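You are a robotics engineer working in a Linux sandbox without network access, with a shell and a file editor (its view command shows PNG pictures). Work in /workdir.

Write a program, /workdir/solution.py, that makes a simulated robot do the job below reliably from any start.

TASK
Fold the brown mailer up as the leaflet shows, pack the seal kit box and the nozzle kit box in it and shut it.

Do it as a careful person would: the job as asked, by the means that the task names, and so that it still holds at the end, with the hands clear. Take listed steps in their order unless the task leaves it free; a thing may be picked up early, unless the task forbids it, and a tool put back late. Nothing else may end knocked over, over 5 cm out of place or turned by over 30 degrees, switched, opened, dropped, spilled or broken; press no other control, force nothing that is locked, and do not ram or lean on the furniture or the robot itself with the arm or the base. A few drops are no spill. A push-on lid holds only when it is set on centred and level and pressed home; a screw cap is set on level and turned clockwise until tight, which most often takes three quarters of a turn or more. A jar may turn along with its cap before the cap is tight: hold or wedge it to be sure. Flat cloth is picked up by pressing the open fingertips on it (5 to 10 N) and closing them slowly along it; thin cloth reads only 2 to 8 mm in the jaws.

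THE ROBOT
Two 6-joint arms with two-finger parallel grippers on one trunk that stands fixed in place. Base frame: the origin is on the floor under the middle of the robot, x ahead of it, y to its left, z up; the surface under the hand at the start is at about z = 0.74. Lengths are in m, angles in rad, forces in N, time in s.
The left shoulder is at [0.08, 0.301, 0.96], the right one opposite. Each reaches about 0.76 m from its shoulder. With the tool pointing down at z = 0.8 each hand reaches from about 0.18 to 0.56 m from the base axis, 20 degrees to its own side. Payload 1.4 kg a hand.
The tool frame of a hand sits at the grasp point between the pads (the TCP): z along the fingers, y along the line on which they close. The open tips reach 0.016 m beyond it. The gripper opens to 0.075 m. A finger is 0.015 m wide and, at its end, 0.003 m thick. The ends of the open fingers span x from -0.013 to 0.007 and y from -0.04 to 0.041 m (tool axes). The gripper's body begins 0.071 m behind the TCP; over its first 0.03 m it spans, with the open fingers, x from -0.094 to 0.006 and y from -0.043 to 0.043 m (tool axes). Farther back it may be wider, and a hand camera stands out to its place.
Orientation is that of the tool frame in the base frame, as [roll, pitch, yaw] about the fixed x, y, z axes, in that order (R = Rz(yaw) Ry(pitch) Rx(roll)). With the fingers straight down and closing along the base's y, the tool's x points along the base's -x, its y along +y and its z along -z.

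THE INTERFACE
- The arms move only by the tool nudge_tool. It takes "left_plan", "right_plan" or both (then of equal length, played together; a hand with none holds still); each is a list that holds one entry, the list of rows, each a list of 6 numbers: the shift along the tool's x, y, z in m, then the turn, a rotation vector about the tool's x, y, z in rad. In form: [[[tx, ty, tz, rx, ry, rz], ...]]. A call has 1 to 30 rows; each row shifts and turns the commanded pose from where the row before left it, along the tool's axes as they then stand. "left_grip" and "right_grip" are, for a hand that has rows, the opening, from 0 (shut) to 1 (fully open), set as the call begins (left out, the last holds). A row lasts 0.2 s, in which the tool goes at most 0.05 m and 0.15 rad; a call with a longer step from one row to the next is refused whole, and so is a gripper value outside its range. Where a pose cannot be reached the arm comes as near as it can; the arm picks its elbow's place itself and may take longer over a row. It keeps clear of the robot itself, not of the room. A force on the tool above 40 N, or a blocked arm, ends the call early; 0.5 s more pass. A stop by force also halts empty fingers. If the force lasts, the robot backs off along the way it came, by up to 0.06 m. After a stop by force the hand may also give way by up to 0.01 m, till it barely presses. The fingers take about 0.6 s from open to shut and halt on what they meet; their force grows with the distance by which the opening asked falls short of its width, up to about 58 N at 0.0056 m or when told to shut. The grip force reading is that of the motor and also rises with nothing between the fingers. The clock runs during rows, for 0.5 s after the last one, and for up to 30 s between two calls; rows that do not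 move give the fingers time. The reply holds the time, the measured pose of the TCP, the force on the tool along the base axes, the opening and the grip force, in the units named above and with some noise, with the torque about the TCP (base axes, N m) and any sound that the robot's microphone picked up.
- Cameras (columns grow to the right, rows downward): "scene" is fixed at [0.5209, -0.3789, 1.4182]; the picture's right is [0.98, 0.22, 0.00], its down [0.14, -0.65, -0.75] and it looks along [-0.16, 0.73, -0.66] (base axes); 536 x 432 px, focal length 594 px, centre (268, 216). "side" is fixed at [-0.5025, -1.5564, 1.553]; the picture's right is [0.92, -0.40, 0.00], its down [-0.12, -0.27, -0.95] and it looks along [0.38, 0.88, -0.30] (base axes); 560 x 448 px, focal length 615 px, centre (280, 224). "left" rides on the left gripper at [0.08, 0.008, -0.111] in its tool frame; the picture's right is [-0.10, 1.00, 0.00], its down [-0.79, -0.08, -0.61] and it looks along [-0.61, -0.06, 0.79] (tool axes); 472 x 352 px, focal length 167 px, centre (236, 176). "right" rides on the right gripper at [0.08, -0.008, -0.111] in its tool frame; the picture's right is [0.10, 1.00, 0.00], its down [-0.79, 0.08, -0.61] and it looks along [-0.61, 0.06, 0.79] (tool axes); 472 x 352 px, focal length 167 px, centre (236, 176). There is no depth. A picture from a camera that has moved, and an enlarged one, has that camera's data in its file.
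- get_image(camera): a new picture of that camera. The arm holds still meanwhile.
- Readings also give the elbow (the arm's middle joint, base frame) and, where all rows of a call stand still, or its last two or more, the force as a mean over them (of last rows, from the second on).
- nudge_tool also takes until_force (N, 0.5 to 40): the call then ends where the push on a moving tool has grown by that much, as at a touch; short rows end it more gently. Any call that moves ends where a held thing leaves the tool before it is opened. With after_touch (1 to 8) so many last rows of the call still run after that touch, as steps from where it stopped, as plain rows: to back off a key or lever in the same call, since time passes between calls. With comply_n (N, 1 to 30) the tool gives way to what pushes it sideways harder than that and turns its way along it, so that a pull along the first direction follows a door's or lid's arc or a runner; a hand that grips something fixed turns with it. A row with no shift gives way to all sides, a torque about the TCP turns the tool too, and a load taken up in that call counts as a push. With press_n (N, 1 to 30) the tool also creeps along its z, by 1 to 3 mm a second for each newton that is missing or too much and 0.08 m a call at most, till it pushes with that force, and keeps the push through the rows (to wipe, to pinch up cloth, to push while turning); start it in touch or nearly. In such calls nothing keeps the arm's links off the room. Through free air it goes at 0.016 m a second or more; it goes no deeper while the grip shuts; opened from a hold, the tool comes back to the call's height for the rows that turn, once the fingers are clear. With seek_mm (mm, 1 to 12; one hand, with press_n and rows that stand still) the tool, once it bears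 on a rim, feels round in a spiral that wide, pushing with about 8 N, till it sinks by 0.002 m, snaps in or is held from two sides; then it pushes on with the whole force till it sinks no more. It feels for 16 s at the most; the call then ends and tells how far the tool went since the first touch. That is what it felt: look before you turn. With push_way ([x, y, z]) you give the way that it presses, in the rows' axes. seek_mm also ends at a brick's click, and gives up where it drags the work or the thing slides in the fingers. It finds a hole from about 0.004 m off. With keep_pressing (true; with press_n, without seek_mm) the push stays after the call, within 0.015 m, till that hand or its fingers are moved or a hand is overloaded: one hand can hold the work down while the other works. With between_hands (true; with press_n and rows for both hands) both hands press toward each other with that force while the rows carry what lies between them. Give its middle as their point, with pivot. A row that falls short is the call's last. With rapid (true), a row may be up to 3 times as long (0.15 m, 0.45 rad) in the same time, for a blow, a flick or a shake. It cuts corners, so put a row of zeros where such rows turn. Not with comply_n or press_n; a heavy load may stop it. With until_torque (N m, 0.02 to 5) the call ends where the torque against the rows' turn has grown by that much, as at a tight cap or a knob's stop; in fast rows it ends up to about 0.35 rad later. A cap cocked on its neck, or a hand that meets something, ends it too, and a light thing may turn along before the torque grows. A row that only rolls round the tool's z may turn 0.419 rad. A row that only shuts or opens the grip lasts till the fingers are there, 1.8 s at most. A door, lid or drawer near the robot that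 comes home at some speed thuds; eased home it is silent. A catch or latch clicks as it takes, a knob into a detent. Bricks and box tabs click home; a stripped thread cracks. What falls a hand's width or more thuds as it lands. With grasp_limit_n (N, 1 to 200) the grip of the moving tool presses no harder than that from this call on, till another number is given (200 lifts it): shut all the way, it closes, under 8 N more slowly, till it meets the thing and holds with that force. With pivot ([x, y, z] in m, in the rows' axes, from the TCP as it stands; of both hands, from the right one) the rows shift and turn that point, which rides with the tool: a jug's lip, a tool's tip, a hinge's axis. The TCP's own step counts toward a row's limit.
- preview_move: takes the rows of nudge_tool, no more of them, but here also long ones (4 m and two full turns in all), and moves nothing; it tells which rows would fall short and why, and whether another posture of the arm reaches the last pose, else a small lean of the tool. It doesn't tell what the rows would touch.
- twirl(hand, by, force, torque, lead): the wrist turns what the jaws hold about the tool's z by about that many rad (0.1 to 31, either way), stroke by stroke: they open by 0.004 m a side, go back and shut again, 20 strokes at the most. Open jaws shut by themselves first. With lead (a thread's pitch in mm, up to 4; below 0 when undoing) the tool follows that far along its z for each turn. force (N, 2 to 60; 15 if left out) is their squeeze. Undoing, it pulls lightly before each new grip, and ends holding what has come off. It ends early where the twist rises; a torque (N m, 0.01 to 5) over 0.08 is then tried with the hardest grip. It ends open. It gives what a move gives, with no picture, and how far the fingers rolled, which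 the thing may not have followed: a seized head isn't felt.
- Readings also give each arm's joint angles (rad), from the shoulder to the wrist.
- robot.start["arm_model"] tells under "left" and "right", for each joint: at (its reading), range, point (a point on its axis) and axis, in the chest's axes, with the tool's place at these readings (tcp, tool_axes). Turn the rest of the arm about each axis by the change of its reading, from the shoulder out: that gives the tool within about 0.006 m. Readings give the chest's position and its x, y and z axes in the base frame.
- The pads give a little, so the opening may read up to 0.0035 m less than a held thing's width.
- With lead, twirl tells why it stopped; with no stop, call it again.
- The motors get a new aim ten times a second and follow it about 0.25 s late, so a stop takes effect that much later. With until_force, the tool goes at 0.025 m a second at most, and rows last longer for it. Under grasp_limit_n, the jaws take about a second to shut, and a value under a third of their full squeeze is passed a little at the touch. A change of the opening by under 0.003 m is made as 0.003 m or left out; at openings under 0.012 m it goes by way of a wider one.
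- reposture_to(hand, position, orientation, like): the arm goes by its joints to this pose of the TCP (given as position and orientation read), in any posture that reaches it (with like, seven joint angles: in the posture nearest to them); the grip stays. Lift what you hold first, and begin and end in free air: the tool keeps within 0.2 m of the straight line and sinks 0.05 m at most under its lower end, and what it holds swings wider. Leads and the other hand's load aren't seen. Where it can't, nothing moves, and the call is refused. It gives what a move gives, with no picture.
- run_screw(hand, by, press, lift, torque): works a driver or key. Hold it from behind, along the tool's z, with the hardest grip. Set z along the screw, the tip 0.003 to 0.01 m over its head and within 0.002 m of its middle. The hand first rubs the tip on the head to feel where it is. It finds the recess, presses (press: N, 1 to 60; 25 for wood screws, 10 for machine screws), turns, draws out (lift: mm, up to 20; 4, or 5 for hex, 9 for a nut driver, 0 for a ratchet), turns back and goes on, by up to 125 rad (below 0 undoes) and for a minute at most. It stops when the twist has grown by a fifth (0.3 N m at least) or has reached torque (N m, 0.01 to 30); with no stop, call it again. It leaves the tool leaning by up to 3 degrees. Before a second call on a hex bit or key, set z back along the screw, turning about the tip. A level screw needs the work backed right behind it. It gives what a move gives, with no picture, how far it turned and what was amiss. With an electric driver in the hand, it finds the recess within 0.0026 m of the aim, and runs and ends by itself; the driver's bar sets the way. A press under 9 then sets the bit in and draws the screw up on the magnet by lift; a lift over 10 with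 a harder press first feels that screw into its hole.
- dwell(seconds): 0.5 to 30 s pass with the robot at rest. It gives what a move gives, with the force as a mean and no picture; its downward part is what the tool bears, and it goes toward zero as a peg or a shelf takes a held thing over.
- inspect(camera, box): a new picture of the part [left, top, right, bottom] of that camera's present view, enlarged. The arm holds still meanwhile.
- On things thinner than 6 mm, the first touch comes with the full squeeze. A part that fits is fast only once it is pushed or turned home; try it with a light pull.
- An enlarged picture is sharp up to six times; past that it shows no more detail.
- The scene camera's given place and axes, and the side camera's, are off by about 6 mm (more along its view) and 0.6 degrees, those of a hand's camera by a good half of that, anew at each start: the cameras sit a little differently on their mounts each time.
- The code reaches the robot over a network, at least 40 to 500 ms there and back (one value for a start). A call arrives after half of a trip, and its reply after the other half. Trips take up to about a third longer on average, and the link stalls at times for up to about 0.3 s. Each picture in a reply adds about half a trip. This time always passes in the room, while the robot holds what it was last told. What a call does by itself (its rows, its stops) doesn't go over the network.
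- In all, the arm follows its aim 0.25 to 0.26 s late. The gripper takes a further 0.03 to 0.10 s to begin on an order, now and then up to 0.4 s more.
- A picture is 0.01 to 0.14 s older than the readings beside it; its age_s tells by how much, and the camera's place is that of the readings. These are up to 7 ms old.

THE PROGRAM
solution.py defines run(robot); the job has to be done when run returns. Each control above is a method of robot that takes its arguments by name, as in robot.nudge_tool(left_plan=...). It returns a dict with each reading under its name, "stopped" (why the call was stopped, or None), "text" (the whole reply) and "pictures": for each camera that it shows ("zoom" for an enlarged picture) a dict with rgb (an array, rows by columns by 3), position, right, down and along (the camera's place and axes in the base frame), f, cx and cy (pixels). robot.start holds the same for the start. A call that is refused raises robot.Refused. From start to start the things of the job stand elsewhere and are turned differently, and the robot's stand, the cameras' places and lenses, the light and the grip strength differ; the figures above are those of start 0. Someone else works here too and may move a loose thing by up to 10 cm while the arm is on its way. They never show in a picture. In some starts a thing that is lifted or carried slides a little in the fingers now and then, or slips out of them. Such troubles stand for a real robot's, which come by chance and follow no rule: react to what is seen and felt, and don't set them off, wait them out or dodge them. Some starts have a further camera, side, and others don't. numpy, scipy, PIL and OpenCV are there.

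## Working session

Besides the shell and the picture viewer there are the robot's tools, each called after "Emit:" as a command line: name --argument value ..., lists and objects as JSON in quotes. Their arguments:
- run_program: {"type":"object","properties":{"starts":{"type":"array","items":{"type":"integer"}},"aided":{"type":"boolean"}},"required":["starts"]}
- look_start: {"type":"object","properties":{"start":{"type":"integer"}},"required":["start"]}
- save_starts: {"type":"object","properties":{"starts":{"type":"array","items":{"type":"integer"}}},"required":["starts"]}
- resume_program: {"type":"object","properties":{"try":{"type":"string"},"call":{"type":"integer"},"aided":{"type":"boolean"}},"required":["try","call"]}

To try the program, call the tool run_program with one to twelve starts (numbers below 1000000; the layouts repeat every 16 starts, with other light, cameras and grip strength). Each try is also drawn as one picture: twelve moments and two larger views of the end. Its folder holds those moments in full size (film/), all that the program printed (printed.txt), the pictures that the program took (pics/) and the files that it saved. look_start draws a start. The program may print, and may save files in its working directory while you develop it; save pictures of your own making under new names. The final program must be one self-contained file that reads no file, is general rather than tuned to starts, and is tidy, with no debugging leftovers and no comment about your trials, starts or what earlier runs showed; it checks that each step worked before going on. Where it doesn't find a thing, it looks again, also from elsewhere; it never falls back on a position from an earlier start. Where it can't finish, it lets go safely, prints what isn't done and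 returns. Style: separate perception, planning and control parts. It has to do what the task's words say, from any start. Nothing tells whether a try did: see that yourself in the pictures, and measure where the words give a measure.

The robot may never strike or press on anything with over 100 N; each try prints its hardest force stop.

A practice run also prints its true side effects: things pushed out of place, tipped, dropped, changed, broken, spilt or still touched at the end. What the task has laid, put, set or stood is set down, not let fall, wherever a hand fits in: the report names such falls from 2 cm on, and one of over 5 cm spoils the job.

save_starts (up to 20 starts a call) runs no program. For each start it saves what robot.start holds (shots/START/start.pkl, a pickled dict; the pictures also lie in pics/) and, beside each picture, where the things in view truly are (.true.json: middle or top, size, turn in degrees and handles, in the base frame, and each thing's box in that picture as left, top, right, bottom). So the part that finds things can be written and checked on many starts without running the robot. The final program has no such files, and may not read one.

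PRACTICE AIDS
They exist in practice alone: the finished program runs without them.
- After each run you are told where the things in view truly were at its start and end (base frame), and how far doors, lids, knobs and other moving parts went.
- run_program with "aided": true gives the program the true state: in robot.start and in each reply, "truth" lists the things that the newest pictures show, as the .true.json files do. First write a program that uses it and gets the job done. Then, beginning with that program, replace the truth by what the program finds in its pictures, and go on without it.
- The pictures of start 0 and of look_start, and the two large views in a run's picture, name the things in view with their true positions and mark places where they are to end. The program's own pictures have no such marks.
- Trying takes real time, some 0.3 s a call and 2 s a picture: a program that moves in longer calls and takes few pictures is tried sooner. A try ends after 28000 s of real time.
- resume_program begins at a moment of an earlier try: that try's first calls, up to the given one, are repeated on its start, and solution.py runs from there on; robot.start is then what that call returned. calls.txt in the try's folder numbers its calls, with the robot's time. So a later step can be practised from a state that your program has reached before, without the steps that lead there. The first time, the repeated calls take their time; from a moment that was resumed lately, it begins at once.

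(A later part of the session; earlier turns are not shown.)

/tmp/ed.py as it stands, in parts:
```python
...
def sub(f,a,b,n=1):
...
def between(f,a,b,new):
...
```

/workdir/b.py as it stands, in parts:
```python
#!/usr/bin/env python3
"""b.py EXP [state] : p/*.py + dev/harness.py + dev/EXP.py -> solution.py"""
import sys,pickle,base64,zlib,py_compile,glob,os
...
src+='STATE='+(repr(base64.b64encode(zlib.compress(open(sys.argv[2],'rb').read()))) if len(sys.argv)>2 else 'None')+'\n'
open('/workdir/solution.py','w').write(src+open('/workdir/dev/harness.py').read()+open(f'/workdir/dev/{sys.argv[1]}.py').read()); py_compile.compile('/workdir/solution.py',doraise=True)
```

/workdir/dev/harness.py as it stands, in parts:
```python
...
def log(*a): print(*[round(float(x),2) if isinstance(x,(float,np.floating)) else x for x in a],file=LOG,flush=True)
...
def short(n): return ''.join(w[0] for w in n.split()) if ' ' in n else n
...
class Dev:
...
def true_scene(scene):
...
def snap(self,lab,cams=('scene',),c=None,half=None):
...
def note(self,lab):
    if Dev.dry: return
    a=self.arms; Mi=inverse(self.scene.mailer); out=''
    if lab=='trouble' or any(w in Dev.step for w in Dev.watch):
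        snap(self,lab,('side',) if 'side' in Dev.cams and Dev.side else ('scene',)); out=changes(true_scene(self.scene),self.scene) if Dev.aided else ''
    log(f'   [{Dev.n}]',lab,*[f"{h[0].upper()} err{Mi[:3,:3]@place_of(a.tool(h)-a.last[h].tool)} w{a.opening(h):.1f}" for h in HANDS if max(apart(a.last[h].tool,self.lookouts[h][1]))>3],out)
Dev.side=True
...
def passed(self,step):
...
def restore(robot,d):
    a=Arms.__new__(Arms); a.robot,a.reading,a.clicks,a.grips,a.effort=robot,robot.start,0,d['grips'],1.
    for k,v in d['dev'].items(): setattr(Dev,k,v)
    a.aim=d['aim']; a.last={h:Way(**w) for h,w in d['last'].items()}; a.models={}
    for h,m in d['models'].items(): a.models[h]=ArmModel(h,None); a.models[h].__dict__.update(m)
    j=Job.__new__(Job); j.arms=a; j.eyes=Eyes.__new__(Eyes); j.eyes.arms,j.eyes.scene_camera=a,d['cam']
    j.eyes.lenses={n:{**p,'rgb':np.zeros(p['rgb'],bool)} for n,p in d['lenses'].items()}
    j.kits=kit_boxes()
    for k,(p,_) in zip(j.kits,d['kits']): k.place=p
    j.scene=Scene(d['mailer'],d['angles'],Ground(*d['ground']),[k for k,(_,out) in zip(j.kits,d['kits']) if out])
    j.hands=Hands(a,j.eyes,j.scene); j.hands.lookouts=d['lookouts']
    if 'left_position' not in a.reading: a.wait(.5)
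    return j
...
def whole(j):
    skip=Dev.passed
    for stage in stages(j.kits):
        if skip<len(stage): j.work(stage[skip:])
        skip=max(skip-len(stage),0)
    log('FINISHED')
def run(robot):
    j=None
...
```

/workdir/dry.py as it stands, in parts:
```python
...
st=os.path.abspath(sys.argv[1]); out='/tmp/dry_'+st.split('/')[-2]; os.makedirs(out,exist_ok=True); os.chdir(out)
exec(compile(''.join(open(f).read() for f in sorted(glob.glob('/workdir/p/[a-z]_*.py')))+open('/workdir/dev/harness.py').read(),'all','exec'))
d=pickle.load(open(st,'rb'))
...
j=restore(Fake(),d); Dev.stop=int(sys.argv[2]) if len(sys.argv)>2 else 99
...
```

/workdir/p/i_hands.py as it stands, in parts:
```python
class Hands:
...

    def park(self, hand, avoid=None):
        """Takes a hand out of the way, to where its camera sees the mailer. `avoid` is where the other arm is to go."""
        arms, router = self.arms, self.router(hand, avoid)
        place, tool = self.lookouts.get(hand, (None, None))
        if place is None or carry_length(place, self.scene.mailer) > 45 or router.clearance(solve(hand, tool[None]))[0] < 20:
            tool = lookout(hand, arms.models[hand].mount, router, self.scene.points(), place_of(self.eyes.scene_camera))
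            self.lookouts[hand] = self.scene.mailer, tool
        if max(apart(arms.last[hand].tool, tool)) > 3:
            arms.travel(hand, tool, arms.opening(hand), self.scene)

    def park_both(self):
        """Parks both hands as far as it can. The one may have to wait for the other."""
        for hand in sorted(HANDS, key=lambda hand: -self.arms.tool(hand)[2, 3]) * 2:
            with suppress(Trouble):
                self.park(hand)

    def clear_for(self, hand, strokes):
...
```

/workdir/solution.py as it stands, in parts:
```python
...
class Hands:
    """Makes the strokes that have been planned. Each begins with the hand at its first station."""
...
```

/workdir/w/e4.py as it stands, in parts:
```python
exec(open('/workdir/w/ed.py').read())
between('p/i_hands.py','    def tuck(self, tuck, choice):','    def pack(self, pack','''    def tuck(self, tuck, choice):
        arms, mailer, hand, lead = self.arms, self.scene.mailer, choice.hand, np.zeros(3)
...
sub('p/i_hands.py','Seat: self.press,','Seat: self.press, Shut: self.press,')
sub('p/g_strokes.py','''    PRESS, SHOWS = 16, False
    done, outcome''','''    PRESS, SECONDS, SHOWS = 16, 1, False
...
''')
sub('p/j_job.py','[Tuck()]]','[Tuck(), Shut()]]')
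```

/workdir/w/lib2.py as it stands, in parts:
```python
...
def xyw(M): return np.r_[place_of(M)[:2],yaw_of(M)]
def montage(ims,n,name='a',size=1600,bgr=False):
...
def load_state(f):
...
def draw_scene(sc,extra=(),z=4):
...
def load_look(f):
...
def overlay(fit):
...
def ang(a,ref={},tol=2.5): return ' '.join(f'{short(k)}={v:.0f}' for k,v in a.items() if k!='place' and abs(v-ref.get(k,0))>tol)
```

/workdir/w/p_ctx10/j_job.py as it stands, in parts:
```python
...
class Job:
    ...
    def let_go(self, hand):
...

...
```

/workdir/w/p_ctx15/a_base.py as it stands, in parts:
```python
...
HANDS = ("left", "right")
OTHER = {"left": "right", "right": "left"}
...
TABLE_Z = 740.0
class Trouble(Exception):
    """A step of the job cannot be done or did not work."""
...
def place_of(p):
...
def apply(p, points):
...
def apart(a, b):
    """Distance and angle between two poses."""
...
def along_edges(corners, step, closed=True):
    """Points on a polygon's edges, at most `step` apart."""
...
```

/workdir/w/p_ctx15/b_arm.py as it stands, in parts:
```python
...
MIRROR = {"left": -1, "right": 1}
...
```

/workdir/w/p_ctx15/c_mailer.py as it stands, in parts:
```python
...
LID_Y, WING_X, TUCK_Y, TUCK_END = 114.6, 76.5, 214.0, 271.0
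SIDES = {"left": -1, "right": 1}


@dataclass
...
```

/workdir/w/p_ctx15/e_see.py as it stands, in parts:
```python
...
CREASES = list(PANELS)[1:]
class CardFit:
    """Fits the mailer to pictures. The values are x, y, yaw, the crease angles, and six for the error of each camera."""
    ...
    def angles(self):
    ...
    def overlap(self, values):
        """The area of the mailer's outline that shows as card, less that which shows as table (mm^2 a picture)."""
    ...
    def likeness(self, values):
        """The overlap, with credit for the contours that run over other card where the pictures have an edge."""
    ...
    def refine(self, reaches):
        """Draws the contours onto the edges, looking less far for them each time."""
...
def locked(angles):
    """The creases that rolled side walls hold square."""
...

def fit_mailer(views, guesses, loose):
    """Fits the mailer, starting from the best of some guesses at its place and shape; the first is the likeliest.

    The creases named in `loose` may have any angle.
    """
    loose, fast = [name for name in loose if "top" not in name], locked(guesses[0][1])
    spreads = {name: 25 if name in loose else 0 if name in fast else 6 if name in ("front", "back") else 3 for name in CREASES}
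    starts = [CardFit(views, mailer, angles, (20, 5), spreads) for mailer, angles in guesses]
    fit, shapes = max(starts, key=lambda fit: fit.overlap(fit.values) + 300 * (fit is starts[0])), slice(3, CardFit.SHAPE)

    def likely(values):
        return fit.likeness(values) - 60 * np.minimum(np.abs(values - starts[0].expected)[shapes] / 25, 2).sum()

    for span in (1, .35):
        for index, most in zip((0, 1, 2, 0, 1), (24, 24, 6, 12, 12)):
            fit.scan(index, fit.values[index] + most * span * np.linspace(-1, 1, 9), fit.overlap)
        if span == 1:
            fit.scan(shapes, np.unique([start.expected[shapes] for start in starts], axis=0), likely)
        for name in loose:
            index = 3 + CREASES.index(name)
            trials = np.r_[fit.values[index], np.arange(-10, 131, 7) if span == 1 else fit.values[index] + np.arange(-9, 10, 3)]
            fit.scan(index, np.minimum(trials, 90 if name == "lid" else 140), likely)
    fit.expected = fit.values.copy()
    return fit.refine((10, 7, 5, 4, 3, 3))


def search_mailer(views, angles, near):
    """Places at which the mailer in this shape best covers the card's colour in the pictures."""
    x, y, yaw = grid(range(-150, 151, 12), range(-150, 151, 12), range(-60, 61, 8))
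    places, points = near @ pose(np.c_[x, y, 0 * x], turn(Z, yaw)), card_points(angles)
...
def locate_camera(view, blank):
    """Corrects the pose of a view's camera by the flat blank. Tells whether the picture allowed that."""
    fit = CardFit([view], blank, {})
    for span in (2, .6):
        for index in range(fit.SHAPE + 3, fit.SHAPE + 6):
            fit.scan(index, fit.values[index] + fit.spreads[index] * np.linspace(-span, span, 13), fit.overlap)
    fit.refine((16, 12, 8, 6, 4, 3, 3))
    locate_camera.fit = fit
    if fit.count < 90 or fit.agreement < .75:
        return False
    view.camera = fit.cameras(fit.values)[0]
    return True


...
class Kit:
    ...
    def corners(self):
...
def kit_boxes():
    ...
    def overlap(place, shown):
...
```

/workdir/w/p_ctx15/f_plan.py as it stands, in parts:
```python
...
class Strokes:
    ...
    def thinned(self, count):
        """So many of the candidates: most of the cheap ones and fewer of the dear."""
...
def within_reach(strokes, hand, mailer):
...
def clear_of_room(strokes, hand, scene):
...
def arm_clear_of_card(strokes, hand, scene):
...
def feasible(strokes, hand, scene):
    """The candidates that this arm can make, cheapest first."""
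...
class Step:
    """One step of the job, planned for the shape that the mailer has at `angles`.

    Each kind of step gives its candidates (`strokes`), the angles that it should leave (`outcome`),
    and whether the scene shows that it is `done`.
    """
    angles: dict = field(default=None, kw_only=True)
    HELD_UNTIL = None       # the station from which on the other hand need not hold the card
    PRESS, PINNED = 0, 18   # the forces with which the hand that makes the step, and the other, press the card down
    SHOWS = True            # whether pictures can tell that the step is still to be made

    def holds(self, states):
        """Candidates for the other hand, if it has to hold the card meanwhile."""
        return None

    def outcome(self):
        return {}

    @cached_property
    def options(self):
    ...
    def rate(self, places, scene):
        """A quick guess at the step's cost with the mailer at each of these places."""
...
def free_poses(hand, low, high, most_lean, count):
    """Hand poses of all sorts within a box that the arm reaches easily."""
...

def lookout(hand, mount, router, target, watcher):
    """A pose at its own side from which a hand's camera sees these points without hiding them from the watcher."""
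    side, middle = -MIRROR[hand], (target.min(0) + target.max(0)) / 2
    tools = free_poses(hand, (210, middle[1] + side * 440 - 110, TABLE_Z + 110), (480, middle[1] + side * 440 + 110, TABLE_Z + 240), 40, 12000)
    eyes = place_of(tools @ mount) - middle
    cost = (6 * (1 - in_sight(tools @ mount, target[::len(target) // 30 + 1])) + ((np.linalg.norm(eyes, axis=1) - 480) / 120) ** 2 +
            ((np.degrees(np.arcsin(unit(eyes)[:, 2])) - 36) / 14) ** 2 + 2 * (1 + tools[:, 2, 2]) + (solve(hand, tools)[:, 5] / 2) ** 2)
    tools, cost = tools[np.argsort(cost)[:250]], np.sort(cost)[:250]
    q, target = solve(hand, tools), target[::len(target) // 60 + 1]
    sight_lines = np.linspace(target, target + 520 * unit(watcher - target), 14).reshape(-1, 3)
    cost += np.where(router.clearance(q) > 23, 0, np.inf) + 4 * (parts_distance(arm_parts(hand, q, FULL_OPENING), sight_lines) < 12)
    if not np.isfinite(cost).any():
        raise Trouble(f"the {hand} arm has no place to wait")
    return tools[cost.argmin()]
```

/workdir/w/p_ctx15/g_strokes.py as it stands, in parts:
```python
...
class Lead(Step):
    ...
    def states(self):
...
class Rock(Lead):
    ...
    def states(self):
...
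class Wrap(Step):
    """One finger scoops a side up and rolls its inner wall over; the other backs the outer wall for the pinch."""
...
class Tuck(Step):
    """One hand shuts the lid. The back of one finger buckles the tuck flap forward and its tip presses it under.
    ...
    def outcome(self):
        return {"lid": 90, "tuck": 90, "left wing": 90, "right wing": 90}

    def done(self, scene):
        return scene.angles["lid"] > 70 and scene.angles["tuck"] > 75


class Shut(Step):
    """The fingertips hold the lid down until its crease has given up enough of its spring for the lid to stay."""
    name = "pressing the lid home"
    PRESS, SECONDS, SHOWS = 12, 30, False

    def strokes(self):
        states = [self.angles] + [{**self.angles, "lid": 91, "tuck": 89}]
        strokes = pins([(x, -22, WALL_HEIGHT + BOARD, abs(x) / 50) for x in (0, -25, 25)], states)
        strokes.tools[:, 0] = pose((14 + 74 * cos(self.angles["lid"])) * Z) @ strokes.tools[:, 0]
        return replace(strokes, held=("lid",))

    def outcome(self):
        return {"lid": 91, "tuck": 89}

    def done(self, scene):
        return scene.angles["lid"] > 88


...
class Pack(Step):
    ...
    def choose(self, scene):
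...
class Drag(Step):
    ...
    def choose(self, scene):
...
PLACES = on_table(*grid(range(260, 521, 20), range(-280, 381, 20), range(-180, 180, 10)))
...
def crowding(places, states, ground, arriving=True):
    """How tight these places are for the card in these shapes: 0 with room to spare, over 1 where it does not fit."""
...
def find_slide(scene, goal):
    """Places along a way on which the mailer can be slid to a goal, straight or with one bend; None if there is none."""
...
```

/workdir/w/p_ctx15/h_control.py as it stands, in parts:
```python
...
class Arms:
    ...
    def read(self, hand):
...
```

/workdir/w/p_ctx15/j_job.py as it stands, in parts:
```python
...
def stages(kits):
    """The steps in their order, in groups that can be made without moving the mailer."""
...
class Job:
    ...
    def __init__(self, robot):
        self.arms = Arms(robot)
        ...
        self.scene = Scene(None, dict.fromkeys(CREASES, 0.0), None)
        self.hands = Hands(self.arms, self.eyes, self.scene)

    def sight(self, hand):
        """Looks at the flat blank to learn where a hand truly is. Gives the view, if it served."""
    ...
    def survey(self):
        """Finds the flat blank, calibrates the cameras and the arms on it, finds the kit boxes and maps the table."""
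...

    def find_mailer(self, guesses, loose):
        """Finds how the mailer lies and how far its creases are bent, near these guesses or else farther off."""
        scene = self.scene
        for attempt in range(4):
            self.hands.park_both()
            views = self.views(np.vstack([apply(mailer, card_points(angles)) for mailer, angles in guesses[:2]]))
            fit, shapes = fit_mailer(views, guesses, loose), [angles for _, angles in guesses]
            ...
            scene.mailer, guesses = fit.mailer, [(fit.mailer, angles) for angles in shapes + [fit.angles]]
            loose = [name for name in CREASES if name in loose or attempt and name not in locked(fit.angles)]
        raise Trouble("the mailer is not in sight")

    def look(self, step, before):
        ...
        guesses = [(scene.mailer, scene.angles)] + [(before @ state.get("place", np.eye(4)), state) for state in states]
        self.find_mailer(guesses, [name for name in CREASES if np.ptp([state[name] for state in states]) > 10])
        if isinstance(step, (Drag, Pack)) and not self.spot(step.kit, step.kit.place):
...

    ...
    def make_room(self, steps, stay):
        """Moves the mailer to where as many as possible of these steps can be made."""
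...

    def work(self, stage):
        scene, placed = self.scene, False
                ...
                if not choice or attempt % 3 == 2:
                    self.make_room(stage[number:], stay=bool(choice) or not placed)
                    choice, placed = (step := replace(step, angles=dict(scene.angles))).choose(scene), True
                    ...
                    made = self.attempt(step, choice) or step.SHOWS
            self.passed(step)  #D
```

```bash
cd /workdir; cat > /tmp/e.py <<'E'
exec(open('/workdir/w/ed.py').read())
sub('p/f_plan.py','''def lookout(hand, mount, router, target, watcher):
    """A pose at its own side from which a hand's camera sees these points without hiding them from the watcher."""
    side, middle = -MIRROR[hand], (target.min(0) + target.max(0)) / 2
    tools = free_poses(hand, (210, middle[1] + side * 440 - 110, TABLE_Z + 110), (480, middle[1] + side * 440 + 110, TABLE_Z + 240), 40, 12000)
''','''def lookout(hand, mount, router, target, watcher, slope):
    """A pose at its own side from which a hand's camera looks down on these points without hiding them from the watcher."""
    middle, height = (target.min(0) + target.max(0)) / 2, TABLE_Z + np.interp(slope, (15, 36), (40, 110))
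    aside = middle[1] - MIRROR[hand] * 440
    tools = free_poses(hand, (210, aside - 110, height), (480, aside + 110, height + 130), 40, 12000)
''')
sub('p/f_plan.py','''[:, 2])) - 36) / 14) ** 2''','''[:, 2])) - slope) / (.4 * slope)) ** 2''')
sub('p/f_plan.py','''    SHOWS = True            # whether pictures can tell that the step is still to be made
''','''    SHOWS = True            # whether pictures can tell that the step is still to be made
    SLOPE = 36              # how steeply the hands' cameras look down to tell what has come of it
''')
sub('p/i_hands.py','''    def park(self, hand, avoid=None):''','''    def park(self, hand, avoid=None, slope=Step.SLOPE):''')
sub('p/i_hands.py','''self.lookouts.get(hand, (None, None))''','''self.lookouts.get((hand, slope), (None, None))''')
sub('p/i_hands.py','''place_of(self.eyes.scene_camera))
            self.lookouts[hand] =''','''place_of(self.eyes.scene_camera), slope)
            self.lookouts[hand, slope] =''')
sub('p/i_hands.py','''    def park_both(self):''','''    def park_both(self, slope=Step.SLOPE):''')
sub('p/i_hands.py','''            with suppress(Trouble):
                self.park(hand)
''','''            with suppress(Trouble):
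                self.park(hand, slope=slope)
''')
sub('dev/harness.py','''if max(apart(a.last[h].tool,self.lookouts[h][1]))>3]''','''if all(max(apart(a.last[h].tool,v[1]))>3 for v in self.lookouts.values())]''')
sub('p/j_job.py','''    def find_mailer(self, guesses, loose):
        """Finds how the mailer lies and how far its creases are bent, near these guesses or else farther off."""
        scene = self.scene
        for attempt in range(4):
            self.hands.park_both()
''','''    def find_mailer(self, guesses, loose, slope):
        """Finds how the mailer lies and how far its creases are bent, near these guesses or else farther off and from elsewhere."""
        scene = self.scene
        for attempt, slope in enumerate((slope, slope, 48, 27, 40)):
            self.hands.park_both(slope)
''')
sub('p/j_job.py','''for state in states]) > 10])''','''for state in states]) > 10], step.SLOPE)''')
sub('p/e_see.py','''90 if name == "lid" else 140''','''92 if name == "lid" else 140''')
sub('p/g_strokes.py','''    PINNED = 0
    RELEASE''','''    PINNED, SLOPE = 0, 15
    RELEASE''')
sub('p/g_strokes.py','''    PRESS, SECONDS, SHOWS = 12, 30, False
''','''    PRESS, SECONDS, SLOPE = 12, 20, Tuck.SLOPE
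''')
E
python3 /tmp/e.py; cat dev/t4.py; ./b.py t4 runs/080_start40/22.st; cat lg.sh; cat sh.py
```

```text
def truly(j,lab):
    Dev.truth=[]; j.eyes.view('scene',j.scene.points()); t=true_scene(j.scene); log('TRUE',lab,j.arms.reading['time'],*[f'{short(k)}={t.angles[k]:.1f}' for k in ('lid','tuck','front','back','left wing','right wing') if k in Dev.seen])
def main(j):
    Dev.watch=(); Dev.side=True
    s=Tuck(angles=dict(j.scene.angles)); j.attempt(s,s.choose(j.scene)); truly(j,'tuck'); j.arms.wait(20); truly(j,'later')
    for k in range(3):
        if not s.done(j.scene): return
        p=Shut(angles=dict(j.scene.angles)); j.attempt(p,p.choose(j.scene)); truly(j,'shut'); j.arms.wait(20); truly(j,'later')
#!/bin/bash
# lg.sh RUNDIR [width]: the log, one line a step
grep -v "saved\|residuals" $1/log.txt | awk '/^ /{printf " |%s",$0; next}{printf "\n%s",$0}' | sed -E "s/ +/ /g; s/array\(//g; s/['\{\}\)]//g; s/\[ /[/g; s/ \]/]/g; s/\.([] ,])/\1/g" | cut -c1-${2:-420}; echo
#!/usr/bin/env python3
import sys,glob,cv2,numpy as np
d=sorted(glob.glob('/workdir/runs/*'))[-1]; print(d)
try: print(open(d+'/log.txt').read()[-9000:])
except Exception as e: print(e)
f=sorted(glob.glob(d+'/s[0-9]*.png')); n=int(sys.argv[1]) if len(sys.argv)>1 else 4
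if len(sys.argv)>2: f=eval('f['+sys.argv[2]+']')
cv2.imwrite('/workdir/w/a.png',np.zeros((20,20),'u1'))
if f:
    ims=[cv2.imread(x) for x in f]; ims+=[ims[0]*0]*(-len(ims)%n)
    im=np.vstack([np.hstack(ims[i:i+n]) for i in range(0,len(ims),n)]); k=min(1,1500/max(im.shape[:2]))
    cv2.imwrite('/workdir/w/a.png',cv2.resize((255*(im/255.)**.8).astype('u1'),None,fx=k,fy=k,interpolation=cv2.INTER_AREA))
```

Emit:
resume_program --try "080_start40" --call 926 --aided true

```text
start 40: the program ran to its end; ended at 2089 s after 94 calls; force stops 0; side effects: none; picture: runs/086_start40/film.png
truly, at the start (base frame, m): brown mailer middle [0.412, -0.061, 0.741], turned -128.0 degrees; seal kit box middle [0.732, 0.028, 0.75], turned -110.0 degrees; brown mailer inside top [0.415, -0.063, 0.743], turned -128.0 degrees; nozzle kit box middle [0.356, -0.317, 0.75], turned -75.0 degrees; brown mailer front wall middle [0.347, -0.01, 0.741], turned to 0.0 degrees (shut 90.0, open 0.0); brown mailer right front ear middle [0.281, -0.095, 0.741], turned to -0.0 degrees (shut 90.0, open 0.0); brown mailer left front ear middle [0.415, 0.074, 0.741], turned to -0.0 degrees (shut 90.0, open 0.0); brown mailer right wall top middle [0.316, -0.182, 0.741], turned to -0.0 degrees (shut 90.0, open 0.0); brown mailer right inner wall middle [0.295, -0.209, 0.741], turned to -0.0 degrees (shut 90.0, open 0.0); brown mailer right outer wall middle [0.338, -0.155, 0.741], turned to -0.0 degrees (shut 90.0, open 0.0); brown mailer left outer wall middle [0.486, 0.033, 0.741], turned to -0.0 degrees (shut 90.0, open 0.0); port cap middle [0.176, -0.279, 0.751], turned -135.0 degrees; brown mailer right back ear middle [0.409, -0.196, 0.741], turned to 0.0 degrees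 (shut 90.0, open 0.0); inlet valve middle [0.217, -0.334, 0.753], turned -135.0 degrees; brown mailer left wall top middle [0.508, 0.061, 0.741], turned to -0.0 degrees (shut 90.0, open 0.0); inlet valve middle [0.26, -0.377, 0.753], turned -110.0 degrees
truly, at the end (base frame, m): brown mailer middle [0.366, -0.025, 0.741], turned -69.0 degrees; nozzle kit box middle [0.361, -0.024, 0.773], turned -70.0 degrees; inlet valve middle [0.302, -0.419, 0.753], turned -85.0 degrees; inlet valve middle [0.26, -0.377, 0.753], turned -110.0 degrees; inlet valve middle [0.217, -0.334, 0.753], turned -135.0 degrees; port cap middle [0.176, -0.279, 0.751], turned -135.0 degrees; leaflet middle [0.375, -0.627, 0.873], turned -135.0 degrees; brown mailer left wall top middle [0.336, 0.055, 0.805], turned to 89.6 degrees (shut 90.0, open 0.0); brown mailer left outer wall middle [0.335, 0.058, 0.773], turned to 89.6 degrees (shut 90.0, open 0.0); brown mailer right front ear middle [0.369, -0.115, 0.772], turned to 89.4 degrees (shut 90.0, open 0.0); brown mailer left front ear middle [0.309, 0.045, 0.772], turned to 89.4 degrees (shut 90.0, open 0.0); brown mailer left inner wall middle [0.337, 0.051, 0.774], turned to 89.7 degrees (shut 90.0, open 0.0); brown mailer left lid wing middle [0.341, 0.047, 0.779], turned to 93.1 degrees (shut 90.0, open 0.0); brown mailer right wall top middle [0.396, -0.104, 0.804], turned to 90.6 degrees (shut 90.0, open 0.0); brown mailer right outer wall middle [0.397, -0.108, 0.773], turned to 89.6 degrees (shut 90.0, open 0.0); brown mailer right inner wall middle [0.395, -0.101, 0.774], turned to 88.8 degrees (shut 90.0, open 0.0)
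truly, parts that move: brown mailer front wall turns from 90 (shut) to 0 (open) degrees: 0 at the start, 0 to 90.6 on the way, 89.2 at the end; brown mailer right front ear turns from 90 (shut) to 0 (open) degrees: -0 at the start, -0 to 89.5 on the way, 89.4 at the end; brown mailer left front ear turns from 90 (shut) to 0 (open) degrees: -0 at the start, -0 to 89.5 on the way, 89.4 at the end; brown mailer right wall top turns from 90 (shut) to 0 (open) degrees: -0 at the start, -0 to 91.1 on the way, 90.6 at the end; brown mailer right inner wall turns from 90 (shut) to 0 (open) degrees: -0 at the start, -0 to 88.8 on the way, 88.8 at the end; brown mailer right outer wall turns from 90 (shut) to 0 (open) degrees: -0 at the start, -0 to 89.6 on the way, 89.6 at the end; brown mailer left outer wall turns from 90 (shut) to 0 (open) degrees: -0 at the start, -0 to 89.6 on the way, 89.6 at the end; brown mailer right back ear turns from 90 (shut) to 0 (open) degrees: 0 at the start, 0 to 0 on the way, 0 at the end
```

```bash
cd /workdir; grep -v "lag\|saved" runs/086_start40/log.txt | cut -c1-200; cat > w/x3.py <<'E'
exec(open('/workdir/w/lib2.py').read())
ims=[]
for f in ['086_start40/look60','086_start40/look61']:
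    V,d=load_look(f'/workdir/runs/{f}.pkl')
    fit=fit_mailer(V,d['guesses'],d['loose']); print(f,d.get('step'),round(fit.agreement,2),fit.count,'lid',round(fit.angles['lid']),'tuck',round(fit.angles['tuck']))
    out=[]; ims+=overlay(fit)
    for lid in (70,76,80,84,88,90,92,94):
        g=CardFit(V,fit.mailer,{**fit.angles,'lid':lid,'tuck':max(180-lid,88)},(3,1)).refine((3,3,2))
        out.append(f'{lid}:{g.agreement:.2f}/{g.count}/{g.overlap(g.values):.0f}/{g.likeness(g.values):.0f}')
    print('    ',*out)
montage(ims,3)
E
python3 w/x3.py
```

```text
STEP shutting the lid right 0.2 x=0.0 flip=-1.0 pitch=0.0
   look60 [960] t=48 ag=0.88/623 dM=[0.2 0.4 0.3] lid=91 tuck=80 ERR [ 0.6  0.3 -0.1] 
   look61 [963] t=51 ag=0.88/628 dM=[-0.  0. -0.]  ERR [ 0.6  0.4 -0.1] 
TRUE tuck 1863.7 lw=93.2
TRUE later 1888.3 lw=93.2
STEP pressing the lid home left 0.0 at=[ 0. -0.  0.]
   [974] pressed L err[-2.1 -1.7 -5.8] w0.0 
   look62 [982] t=92 ag=0.89/599 dM=[-0.2  0.2  0. ] lid=87 tuck=85 ERR [0.4 0.7 0.1] 
TRUE shut 1934.2 lw=93.2
TRUE later 1956.5 lw=93.2
STEP pressing the lid home left 0.0 at=[ 0. -0.  0.]
   [992] pressed L err[-2.4  0.5 -6.2] w0.0 
   look63 [999] t=130 ag=0.89/602 dM=[ 0.1 -0.1 -0. ]  ERR [0.5 0.6 0. ] 
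TRUE shut 2000.3 lw=93.2
TRUE later 2022.6 lw=93.2
STEP pressing the lid home left 0.0 at=[ 0. -0.  0.]
   [1009] pressed L err[-0.2 -1.5 -5.8] w0.0 
   look64 [1016] t=170 ag=0.90/606 dM=[-0.2 -0.   0.1]  ERR [0.4 0.6 0.1] 
TRUE shut 2066.6 lw=93.1
TRUE later 2088.9 lw=93.1
took 178.53
086_start40/look60 shutting the lid 0.88 623 lid 91 tuck 80
     70:0.92/585/20192/20741 76:0.91/545/20267/20915 80:0.88/552/20316/20916 84:0.87/564/20390/20973 88:0.90/626/20412/20926 90:0.86/658/20416/21002 92:0.91/652/20406/21084 94:0.92/651/20409/21163
086_start40/look61 shutting the lid 0.88 628 lid 91 tuck 80
     70:0.92/584/20189/20719 76:0.91/543/20268/20911 80:0.87/550/20313/20895 84:0.87/564/20386/20961 88:0.89/622/20409/20919 90:0.86/655/20399/20981 92:0.91/648/20413/21067 94:0.91/649/20411/21141
```

View /workdir/w/a.png

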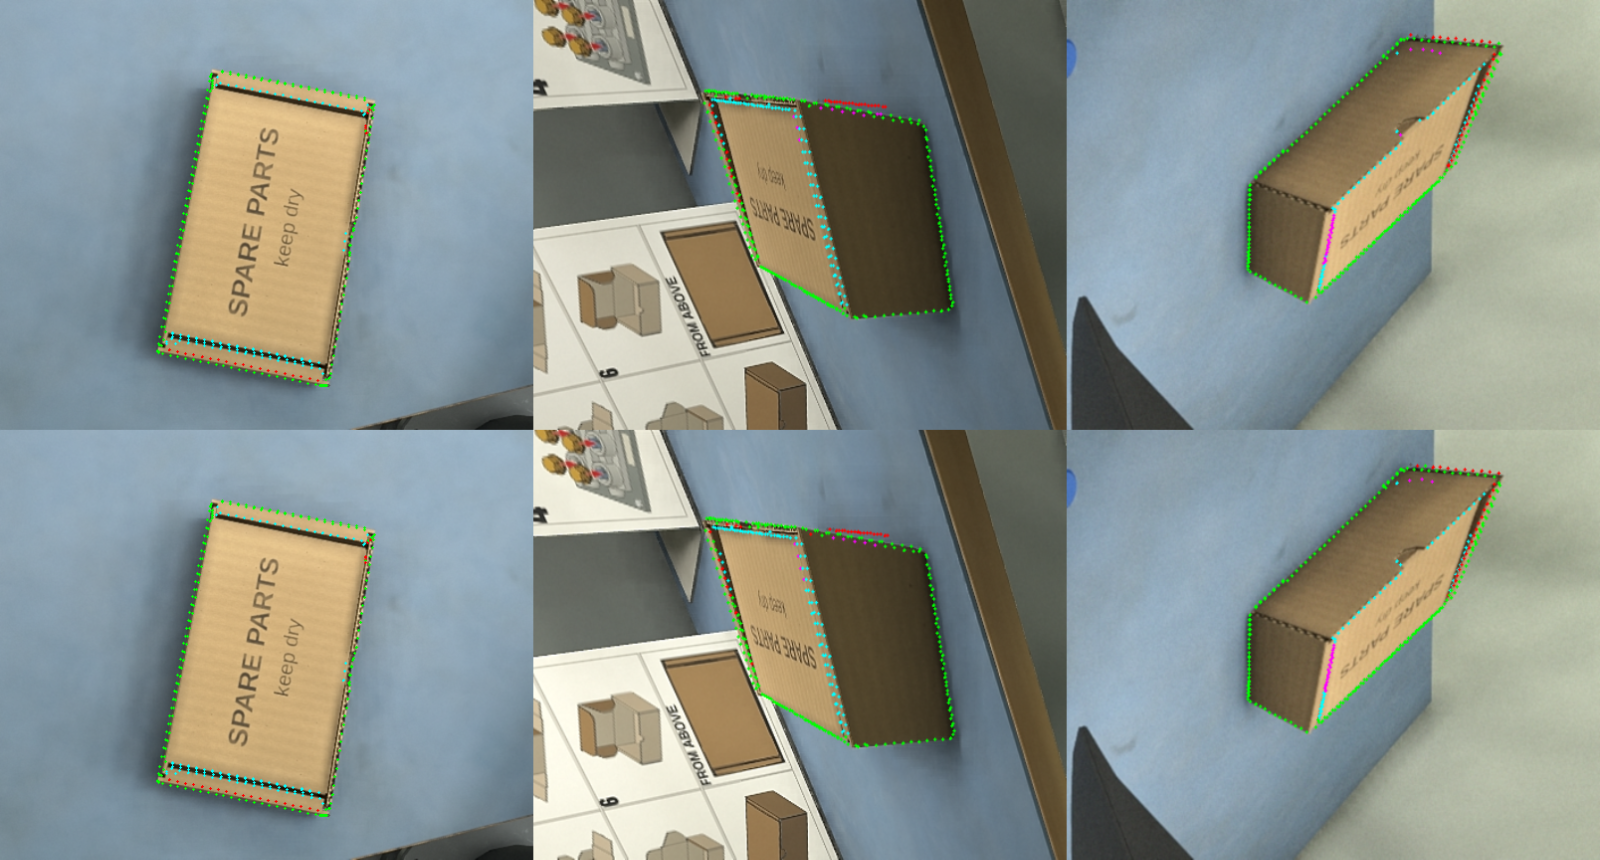

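```bash
cd /workdir; cat > /tmp/e.py <<'E'
exec(open('/workdir/w/ed.py').read())
sub('p/e_see.py','''    return fit.refine((10, 7, 5, 4, 3, 3))
''','''    fit.refine((10, 7, 5, 4, 3, 3))
    if fit.angles["lid"] < 70:
        return fit
    shut = CardFit(views, fit.mailer, fit.angles | SHUT, (3, 1)).refine((4, 3, 3))
    return fit if fit.overlap(fit.values) > shut.overlap(shut.values) + 50 else shut        # unless card stands out of it
''')
sub('p/c_mailer.py','''SIDES = {"left": -1, "right": 1}
''','''SIDES = {"left": -1, "right": 1}
SHUT = {"lid": 92, "tuck": 88, "left wing": 91, "right wing": 91}
''')
sub('p/g_strokes.py','''        return {"lid": 90, "tuck": 90, "left wing": 90, "right wing": 90}

    def done(self, scene):
        return scene.angles["lid"] > 70 and scene.angles["tuck"] > 75
''','''        return SHUT

    def done(self, scene):
        return scene.angles["lid"] > 70 and scene.angles["lid"] + scene.angles["tuck"] > 164
''')
sub('p/g_strokes.py','''[{**self.angles, "lid": 91, "tuck": 89}]''','''[self.angles | SHUT]''')
sub('p/g_strokes.py','''        return {"lid": 91, "tuck": 89}

    def done(self, scene):
        return scene.angles["lid"] > 88
''','''        return SHUT

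    def done(self, scene):
        return scene.angles["lid"] > 86
''')
between('p/j_job.py','''    def work(self, stage):''','''            self.passed(step)  #D''','''    def prepare(self, steps, placed, elsewhere):
        """The first of these steps, planned for the mailer as it is, and the way to make it. The mailer is moved as need be."""
        def plan():
            step = replace(steps[0], angles=dict(self.scene.angles))
            return step, step.choose(self.scene)

        step, choice = plan() if placed else (None, None)
        if choice and not elsewhere:
            return step, choice
        try:
            self.make_room(steps, stay=not elsewhere and not placed or bool(choice))
        except Trouble as trouble:
            print(f"{steps[0].name}: {trouble}")
            log('TROUBLE', trouble)  #D
            self.find_mailer([(self.scene.mailer, self.scene.angles)], unlocked(self.scene.angles), Step.SLOPE)
        return plan()

    def work(self, stage):
        """Makes each step of a stage, as often as it takes till it is seen to be done."""
        scene, placed = self.scene, False
        for number, step in enumerate(stage):
            made, scene.failures, self.arms.effort = step.SHOWS, [], 1.0
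            for attempt in itertools.count():
                if made and step.done(scene):
                    break
                if attempt == self.ATTEMPTS:
                    raise Trouble(f"{step.name} did not work")
                (step, choice), placed = self.prepare(stage[number:], placed, attempt % 3 == 2), True
                if choice:
                    made = self.attempt(step, choice) or step.SHOWS
            self.to_do.pop(0)
''')
E
python3 /tmp/e.py; cat w/ed.py; tail -32 p/j_job.py;  python3 w/x3.py | grep -v "^    "
```

```text
import re
def sub(f,a,b,n=1):
    s=open('/workdir/'+f).read(); assert s.count(a)>=1,(f,a); assert n==0 or s.count(a)==n,(f,a,s.count(a)); open('/workdir/'+f,'w').write(s.replace(a,b))
def between(f,a,b,new):
    s=open('/workdir/'+f).read(); i=s.index(a); j=s.index(b,i) if b else len(s); open('/workdir/'+f,'w').write(s[:i]+new+s[j:])
        def plan():
            step = replace(steps[0], angles=dict(self.scene.angles))
            return step, step.choose(self.scene)

        step, choice = plan() if placed else (None, None)
        if choice and not elsewhere:
            return step, choice
        try:
            self.make_room(steps, stay=not elsewhere and not placed or bool(choice))
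        except Trouble as trouble:
            print(f"{steps[0].name}: {trouble}")
            log('TROUBLE', trouble)  #D
            self.find_mailer([(self.scene.mailer, self.scene.angles)], unlocked(self.scene.angles), Step.SLOPE)
        return plan()

    def work(self, stage):
        """Makes each step of a stage, as often as it takes till it is seen to be done."""
        scene, placed = self.scene, False
        for number, step in enumerate(stage):
            made, scene.failures, self.arms.effort = step.SHOWS, [], 1.0
            for attempt in itertools.count():
                if made and step.done(scene):
                    break
                if attempt == self.ATTEMPTS:
                    raise Trouble(f"{step.name} did not work")
                (step, choice), placed = self.prepare(stage[number:], placed, attempt % 3 == 2), True
                if choice:
                    made = self.attempt(step, choice) or step.SHOWS
            self.to_do.pop(0)
            self.passed(step)  #D


086_start40/look60 shutting the lid 0.9 644 lid 92 tuck 88
086_start40/look61 shutting the lid 0.9 641 lid 92 tuck 88
```

```bash
cd /workdir; cat > /tmp/e.py <<'E'
exec(open('/workdir/w/ed.py').read())
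sub('p/j_job.py','stay=not elsewhere and not placed or bool(choice))','stay=bool(choice) or not placed)')
sub('p/e_see.py','''    locate_camera.fit = fit
''','''    locate_camera.fit = fit  #D
''')
sub('p/e_see.py','''def fit_mailer(''','''def unlocked(angles):
    return [name for name in CREASES if name not in locked(angles)]


def fit_mailer(''')
sub('p/j_job.py','''            loose = [name for name in CREASES if name in loose or attempt and name not in locked(fit.angles)]
''','''            loose = [name for name in CREASES if name in loose or attempt and name in unlocked(fit.angles)]
''')
sub('p/j_job.py','''        self.hands = Hands(self.arms, self.eyes, self.scene)
''','''        self.hands = Hands(self.arms, self.eyes, self.scene)
        self.to_do = [step.name for stage in stages(self.kits) for step in stage]
''')
sub('p/j_job.py','''            self.passed(step)  #D
''','''            self.passed(step)  #D


def run(robot):
    job = Job(robot)
    try:
        job.survey()
        for stage in stages(job.kits):
            job.work(stage)
        print("The mailer is folded, packed and shut.")
    except Exception as trouble:
        print(f"Stopped: {trouble}. Not done: {', '.join(job.to_do)}.")
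        with suppress(Exception):
            job.hands.let_go()
            job.hands.park_both()
''')
sub('dev/harness.py','''    j.kits=kit_boxes()
''','''    j.kits=kit_boxes(); j.to_do=[0]*40
''')
sub('dev/harness.py','''    log('FINISHED')''','''    log('FINISHED')
    if not Dev.dry: snap(j.hands,'end',('scene',)); s=true_scene(j.scene); log('END',*[f'{short(k)}={s.angles[k]:.0f}' for k in CREASES if k in Dev.seen])''')
E
python3 /tmp/e.py; cat > final.py <<'E'
#!/usr/bin/env python3
"""final.py: p/*.py without the dev lines -> solution.py"""
import glob,py_compile,re
src=''.join(l for f in sorted(glob.glob('/workdir/p/[a-z]_*.py')) for l in open(f) if not l.rstrip().endswith('#D'))
src=re.sub(r'\n{4,}','\n\n\n',src).rstrip()+'\n'
assert '#D' not in src and 'log(' not in src.replace('np.log(','').replace('# log(','')
open('/workdir/solution.py','w').write(src); py_compile.compile('/workdir/solution.py',doraise=True); print(len(src.splitlines()),'lines')
E
chmod +x final.py; ./final.py; python3 -m pyflakes solution.py 2>&1 | head; sed -n 1,40p p/a_base.py; ./dryall.sh runs/080_start{32,33,34,39,47,41}/00.st; for k in 32 33 34 39 47 41; do echo == $k; grep -c STEP /tmp/dry_080_start$k/log.txt; grep "TROUBLE\|ABORT\|FINISHED\|took" /tmp/dry_080_start$k/log.txt | cut -c1-200; done
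```

```text
2811 lines
python3.13: No module named pyflakes
"""Fold the brown mailer, pack the two kit boxes in it and shut it.

Parts: geometry (arms, mailer), perception, planning, control, and the job itself.
Lengths are in mm and angles in degrees, except for joint angles (rad) and at the robot's interface.
A pose is a 4x4 matrix. A hand's pose has the tool's axes and sits midway between the fingertips.
"""
import itertools
import re
from contextlib import suppress
from dataclasses import dataclass, field, replace
from functools import cached_property, lru_cache, partial

import cv2
import numpy as np
from scipy import ndimage
from scipy.optimize import least_squares
from scipy.spatial import ConvexHull, cKDTree
from scipy.spatial.transform import Rotation

HANDS = ("left", "right")
OTHER = {"left": "right", "right": "left"}
X, Y, Z = np.eye(3)
TABLE_Z = 740.0


class Trouble(Exception):
    """A step of the job cannot be done or did not work."""


# ======================================================================================
# Geometry: poses and solids. These functions take stacks of poses as well as single ones.
# ======================================================================================

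def vec(*values):
    return np.array(values, float)


def unit(v):
    return v / np.linalg.norm(v, axis=-1, keepdims=True)

== 32
17
TROUBLE there is no room for it
TROUBLE there is no room for it
TROUBLE there is no room for it
TROUBLE there is no room for it
TROUBLE there is no room for it
TROUBLE there is no room for it
TROUBLE there is no room for it
TROUBLE there is no room for it
TROUBLE there is no room for it
ABORT rolling in the right side wall did not work
calls 416 took 179.91
== 33
25
FINISHED
calls 603 took 141.36
== 34
27
FINISHED
calls 642 took 179.55
== 39
26
FINISHED
calls 614 took 183.15
== 47
27
FINISHED
calls 623 took 187.94
== 41
25
FINISHED
calls 606 took 131.06
```

```bash
cd /workdir; grep -v saved /tmp/dry_080_start32/log.txt | cut -c1-160 | head -60; ls /tmp/dry_080_start32
```

```text
   places 43 43 tried 1 rough 0.14 best 0.14 raising the front flap
MOVE [399.4 285.6 -24. ] [399.4 285.6 -24. ]
STEP raising the front flap left 0.1 spot=-60.0 flip=1.0 pitch=0.0 lean=51.0
   places 600 388 tried 1 rough 5.04 best 5.36 raising the tuck flap
MOVE [399.4 285.6 -24. ] [340. 160. -50.]
STEP moving the mailer left 0.1 x=-28.0 flip=-1.0 pitch=0.0
STEP raising the tuck flap left 0.1 spot=-35.0 flip=-1.0 pitch=0.0 lean=51.0
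STEP raising the back wall left 1.0 x=0.0 flip=-1.0 pitch=-15.0 lean=0.0
STEP creasing the front wall right 0.3 spot=[  60. -104.] follow=0.0
STEP creasing the back wall left 1.4 spot=[ 60. 104.] follow=0.4
   places 1638 33 tried 33 rough 16.59 best inf rolling in the right side wall
   places 1638 630 tried 4 rough 6.03 best 8.82 raising the right side wall
MOVE [340. 160. -50.] [400. 120. -60.]
STEP moving the mailer left 0.1 x=-28.0 flip=-1.0 pitch=0.0
STEP folding the left back ear left 1.9 spot=[-122.   63.] follow=0.2
STEP folding the right back ear right 2.3 spot=[122.  70.] follow=0.0
STEP folding the right front ear right 1.2 spot=[122. -63.] follow=0.0
STEP folding the left front ear left 1.1 spot=[-122.  -63.] follow=0.0
STEP raising the left side wall left 0.1 x=28.0 flip=-1.0 pitch=0.0
STEP raising the right side wall right 0.2 x=28.0 flip=-1.0 pitch=0.0
STEP standing the back wall upright left 0.3 x=119.0 flip=1.0 pitch=-45.0
   places 2124 38 tried 38 rough 6.25 best inf rolling in the right side wall
   places 2402 275 tried 4 rough 3.31 best 4.64 rolling in the left side wall
MOVE [400. 120. -60.] [380. 200. -90.]
STEP moving the mailer left 0.1 x=28.0 flip=-1.0 pitch=0.0
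STEP rolling in the left side wall left 2.5 y=-18.0 flip=-1.0 pitch=-20.0
STEP locking the left side wall left 0.1 at=[2.6 2.3 0. ]
   places 4090 338 tried 59 rough 3.64 best inf rolling in the right side wall
   places 4112 338 tried 59 rough 3.59 best inf rolling in the right side wall
TROUBLE there is no room for it
   places 4090 338 tried 59 rough 3.64 best inf rolling in the right side wall
   places 4112 338 tried 59 rough 3.59 best inf rolling in the right side wall
TROUBLE there is no room for it
   places 4090 338 tried 59 rough 3.64 best inf rolling in the right side wall
   places 4112 338 tried 59 rough 3.59 best inf rolling in the right side wall
TROUBLE there is no room for it
   places 4090 338 tried 59 rough 3.64 best inf rolling in the right side wall
   places 4112 338 tried 59 rough 3.59 best inf rolling in the right side wall
TROUBLE there is no room for it
   places 4090 338 tried 59 rough 3.64 best inf rolling in the right side wall
   places 4112 338 tried 59 rough 3.59 best inf rolling in the right side wall
TROUBLE there is no room for it
   places 4090 338 tried 59 rough 3.64 best inf rolling in the right side wall
   places 4112 338 tried 59 rough 3.59 best inf rolling in the right side wall
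TROUBLE there is no room for it
   places 4090 338 tried 59 rough 3.64 best inf rolling in the right side wall
   places 4112 338 tried 59 rough 3.59 best inf rolling in the right side wall
TROUBLE there is no room for it
   places 4090 338 tried 59 rough 3.64 best inf rolling in the right side wall
   places 4112 338 tried 59 rough 3.59 best inf rolling in the right side wall
TROUBLE there is no room for it
   places 4090 338 tried 59 rough 3.64 best inf rolling in the right side wall
   places 4112 338 tried 59 rough 3.59 best inf rolling in the right side wall
TROUBLE there is no room for it
ABORT rolling in the right side wall did not work
calls 416 took 179.91
01.st
02.st
03.st
04.st
05.st
06.st
07.st
08.st
09.st
10.st
11.st
12.st
13.st
14.st
log.txt
```

```bash
cd /workdir; cat > w/x4.py <<'E'
exec(open('/workdir/w/lib2.py').read())
sc,K,d=load_state('/tmp/dry_080_start32/14.st')
print(xyw(sc.mailer),[xyw(k.place) for k in K],ang(sc.angles))
W=Wrap('right',angles=sc.angles); S,H=W.options; print(len(S),len(H),np.sort(S.cost)[:8])
P=PLACES; states=S.states[1::2]
tight=crowding(P,states,sc.ground); ok=np.flatnonzero(tight<1); r=W.rate(P[ok],sc); o=np.argsort(r+2*tight[ok]**2)
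for k in o[:400:12]:
    if not np.isfinite(r[k]): break
    there=replace(sc,mailer=P[ok[k]]); out=[]
    for h in HANDS:
        a=within_reach(S,h,there.mailer); b=clear_of_room(a.thinned(300),h,there) if a else a; c=arm_clear_of_card(b,h,there) if b else b
        out.append(f'{h[0]} {len(a)} {len(b)} {len(c)} hold {len(feasible(H,OTHER[h],there))}')
    c=W.choose(there)
    print(xyw(P[ok[k]]),round(r[k],1),round(tight[ok[k]],2),out,c and round(c.cost,1), c and find_slide(sc,there.mailer) is not None)
montage([draw_scene(sc,[(apply(k.place,along_edges(k.corners[[0,2,6,4]],3)),(0,255,0)) for k in K],6)],1)
E
python3 w/x4.py
```

```text
[380. 200. -90.] [array([221.51, 573.87,  83.  ]), array([236.25,  28.75,  35.5 ])] front=90 back=90 lfe=90 lbe=90 lo=90 lt=90 li=90 rfe=88 rbe=88 ro=15
12 19 [1.62 1.69 2.35 2.39 2.41 2.58 2.72 2.86]
[300. 220. -60.] 1.6 0.0 ['l 0 0 0 hold 1', 'r 12 0 0 hold 1'] None None
[320. 240. -50.] 1.7 0.0 ['l 0 0 0 hold 1', 'r 12 2 0 hold 2'] None None
[280. 240. -50.] 1.6 0.31 ['l 0 0 0 hold 0', 'r 12 0 0 hold 0'] None None
[340. 260. -50.] 2.1 0.0 ['l 0 0 0 hold 0', 'r 7 6 6 hold 4'] None None
[400. 180. -60.] 2.4 0.0 ['l 0 0 0 hold 1', 'r 12 0 0 hold 11'] None None
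[360. 260. -60.] 2.7 0.0 ['l 0 0 0 hold 0', 'r 4 0 0 hold 11'] None None
[340. 280. -50.] 3.4 0.0 ['l 0 0 0 hold 0', 'r 3 2 2 hold 4'] None None
[340. 260. -80.] 3.9 0.0 ['l 0 0 0 hold 0', 'r 4 0 0 hold 18'] None None
[380. 240. -90.] 4.3 0.0 ['l 0 0 0 hold 0', 'r 1 0 0 hold 18'] None None
[ 480.  340. -120.] 8.2 0.0 ['l 12 8 8 hold 0', 'r 0 0 0 hold 8'] None None
[ 500.  280. -120.] 8.2 0.33 ['l 12 11 8 hold 0', 'r 0 0 0 hold 8'] None None
[ 480.  340. -110.] 8.6 0.0 ['l 12 11 8 hold 0', 'r 0 0 0 hold 8'] None None
[ 460.  240. -110.] 8.6 0.0 ['l 12 0 0 hold 0', 'r 0 0 0 hold 13'] None None
[ 460.  360. -110.] 8.6 0.0 ['l 12 11 8 hold 0', 'r 0 0 0 hold 8'] None None
[ 500.  320. -110.] 8.6 0.33 ['l 12 11 8 hold 0', 'r 0 0 0 hold 8'] None None
[ 440.  340. -100.] 9.0 0.0 ['l 12 11 8 hold 0', 'r 0 0 0 hold 10'] None None
[ 460.  320. -100.] 9.0 0.0 ['l 12 11 8 hold 0', 'r 0 0 0 hold 12'] None None
[ 380.  320. -100.] 9.0 0.0 ['l 12 0 0 hold 0', 'r 0 0 0 hold 10'] None None
[460. 380. -90.] 9.1 0.0 ['l 12 11 8 hold 0', 'r 0 0 0 hold 13'] None None
[440. 360. -90.] 9.1 0.0 ['l 12 11 9 hold 0', 'r 0 0 0 hold 14'] None None
[380. 340. -90.] 9.2 0.0 ['l 12 11 9 hold 0', 'r 0 0 0 hold 14'] None None
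[400. 320. -90.] 9.3 0.0 ['l 7 0 0 hold 0', 'r 0 0 0 hold 15'] None None
[360. 360. -80.] 9.5 0.0 ['l 7 6 6 hold 0', 'r 0 0 0 hold 15'] None None
[ 520.  340. -100.] 9.0 0.67 ['l 12 11 8 hold 0', 'r 0 0 0 hold 11'] None None
[320. 380. -70.] 10.0 0.0 ['l 4 3 3 hold 0', 'r 0 0 0 hold 16'] None None
[380. 340. -80.] 10.3 0.0 ['l 4 0 0 hold 0', 'r 0 0 0 hold 17'] None None
[380. 380. -70.] 11.1 0.0 ['l 1 0 0 hold 0', 'r 0 0 0 hold 17'] None None
[360. 320. -80.] 11.4 0.0 ['l 1 0 0 hold 0', 'r 0 0 0 hold 17'] None None
[360. 260. -90.] 11.7 0.33 ['l 1 0 0 hold 0', 'r 0 0 0 hold 17'] None None
```

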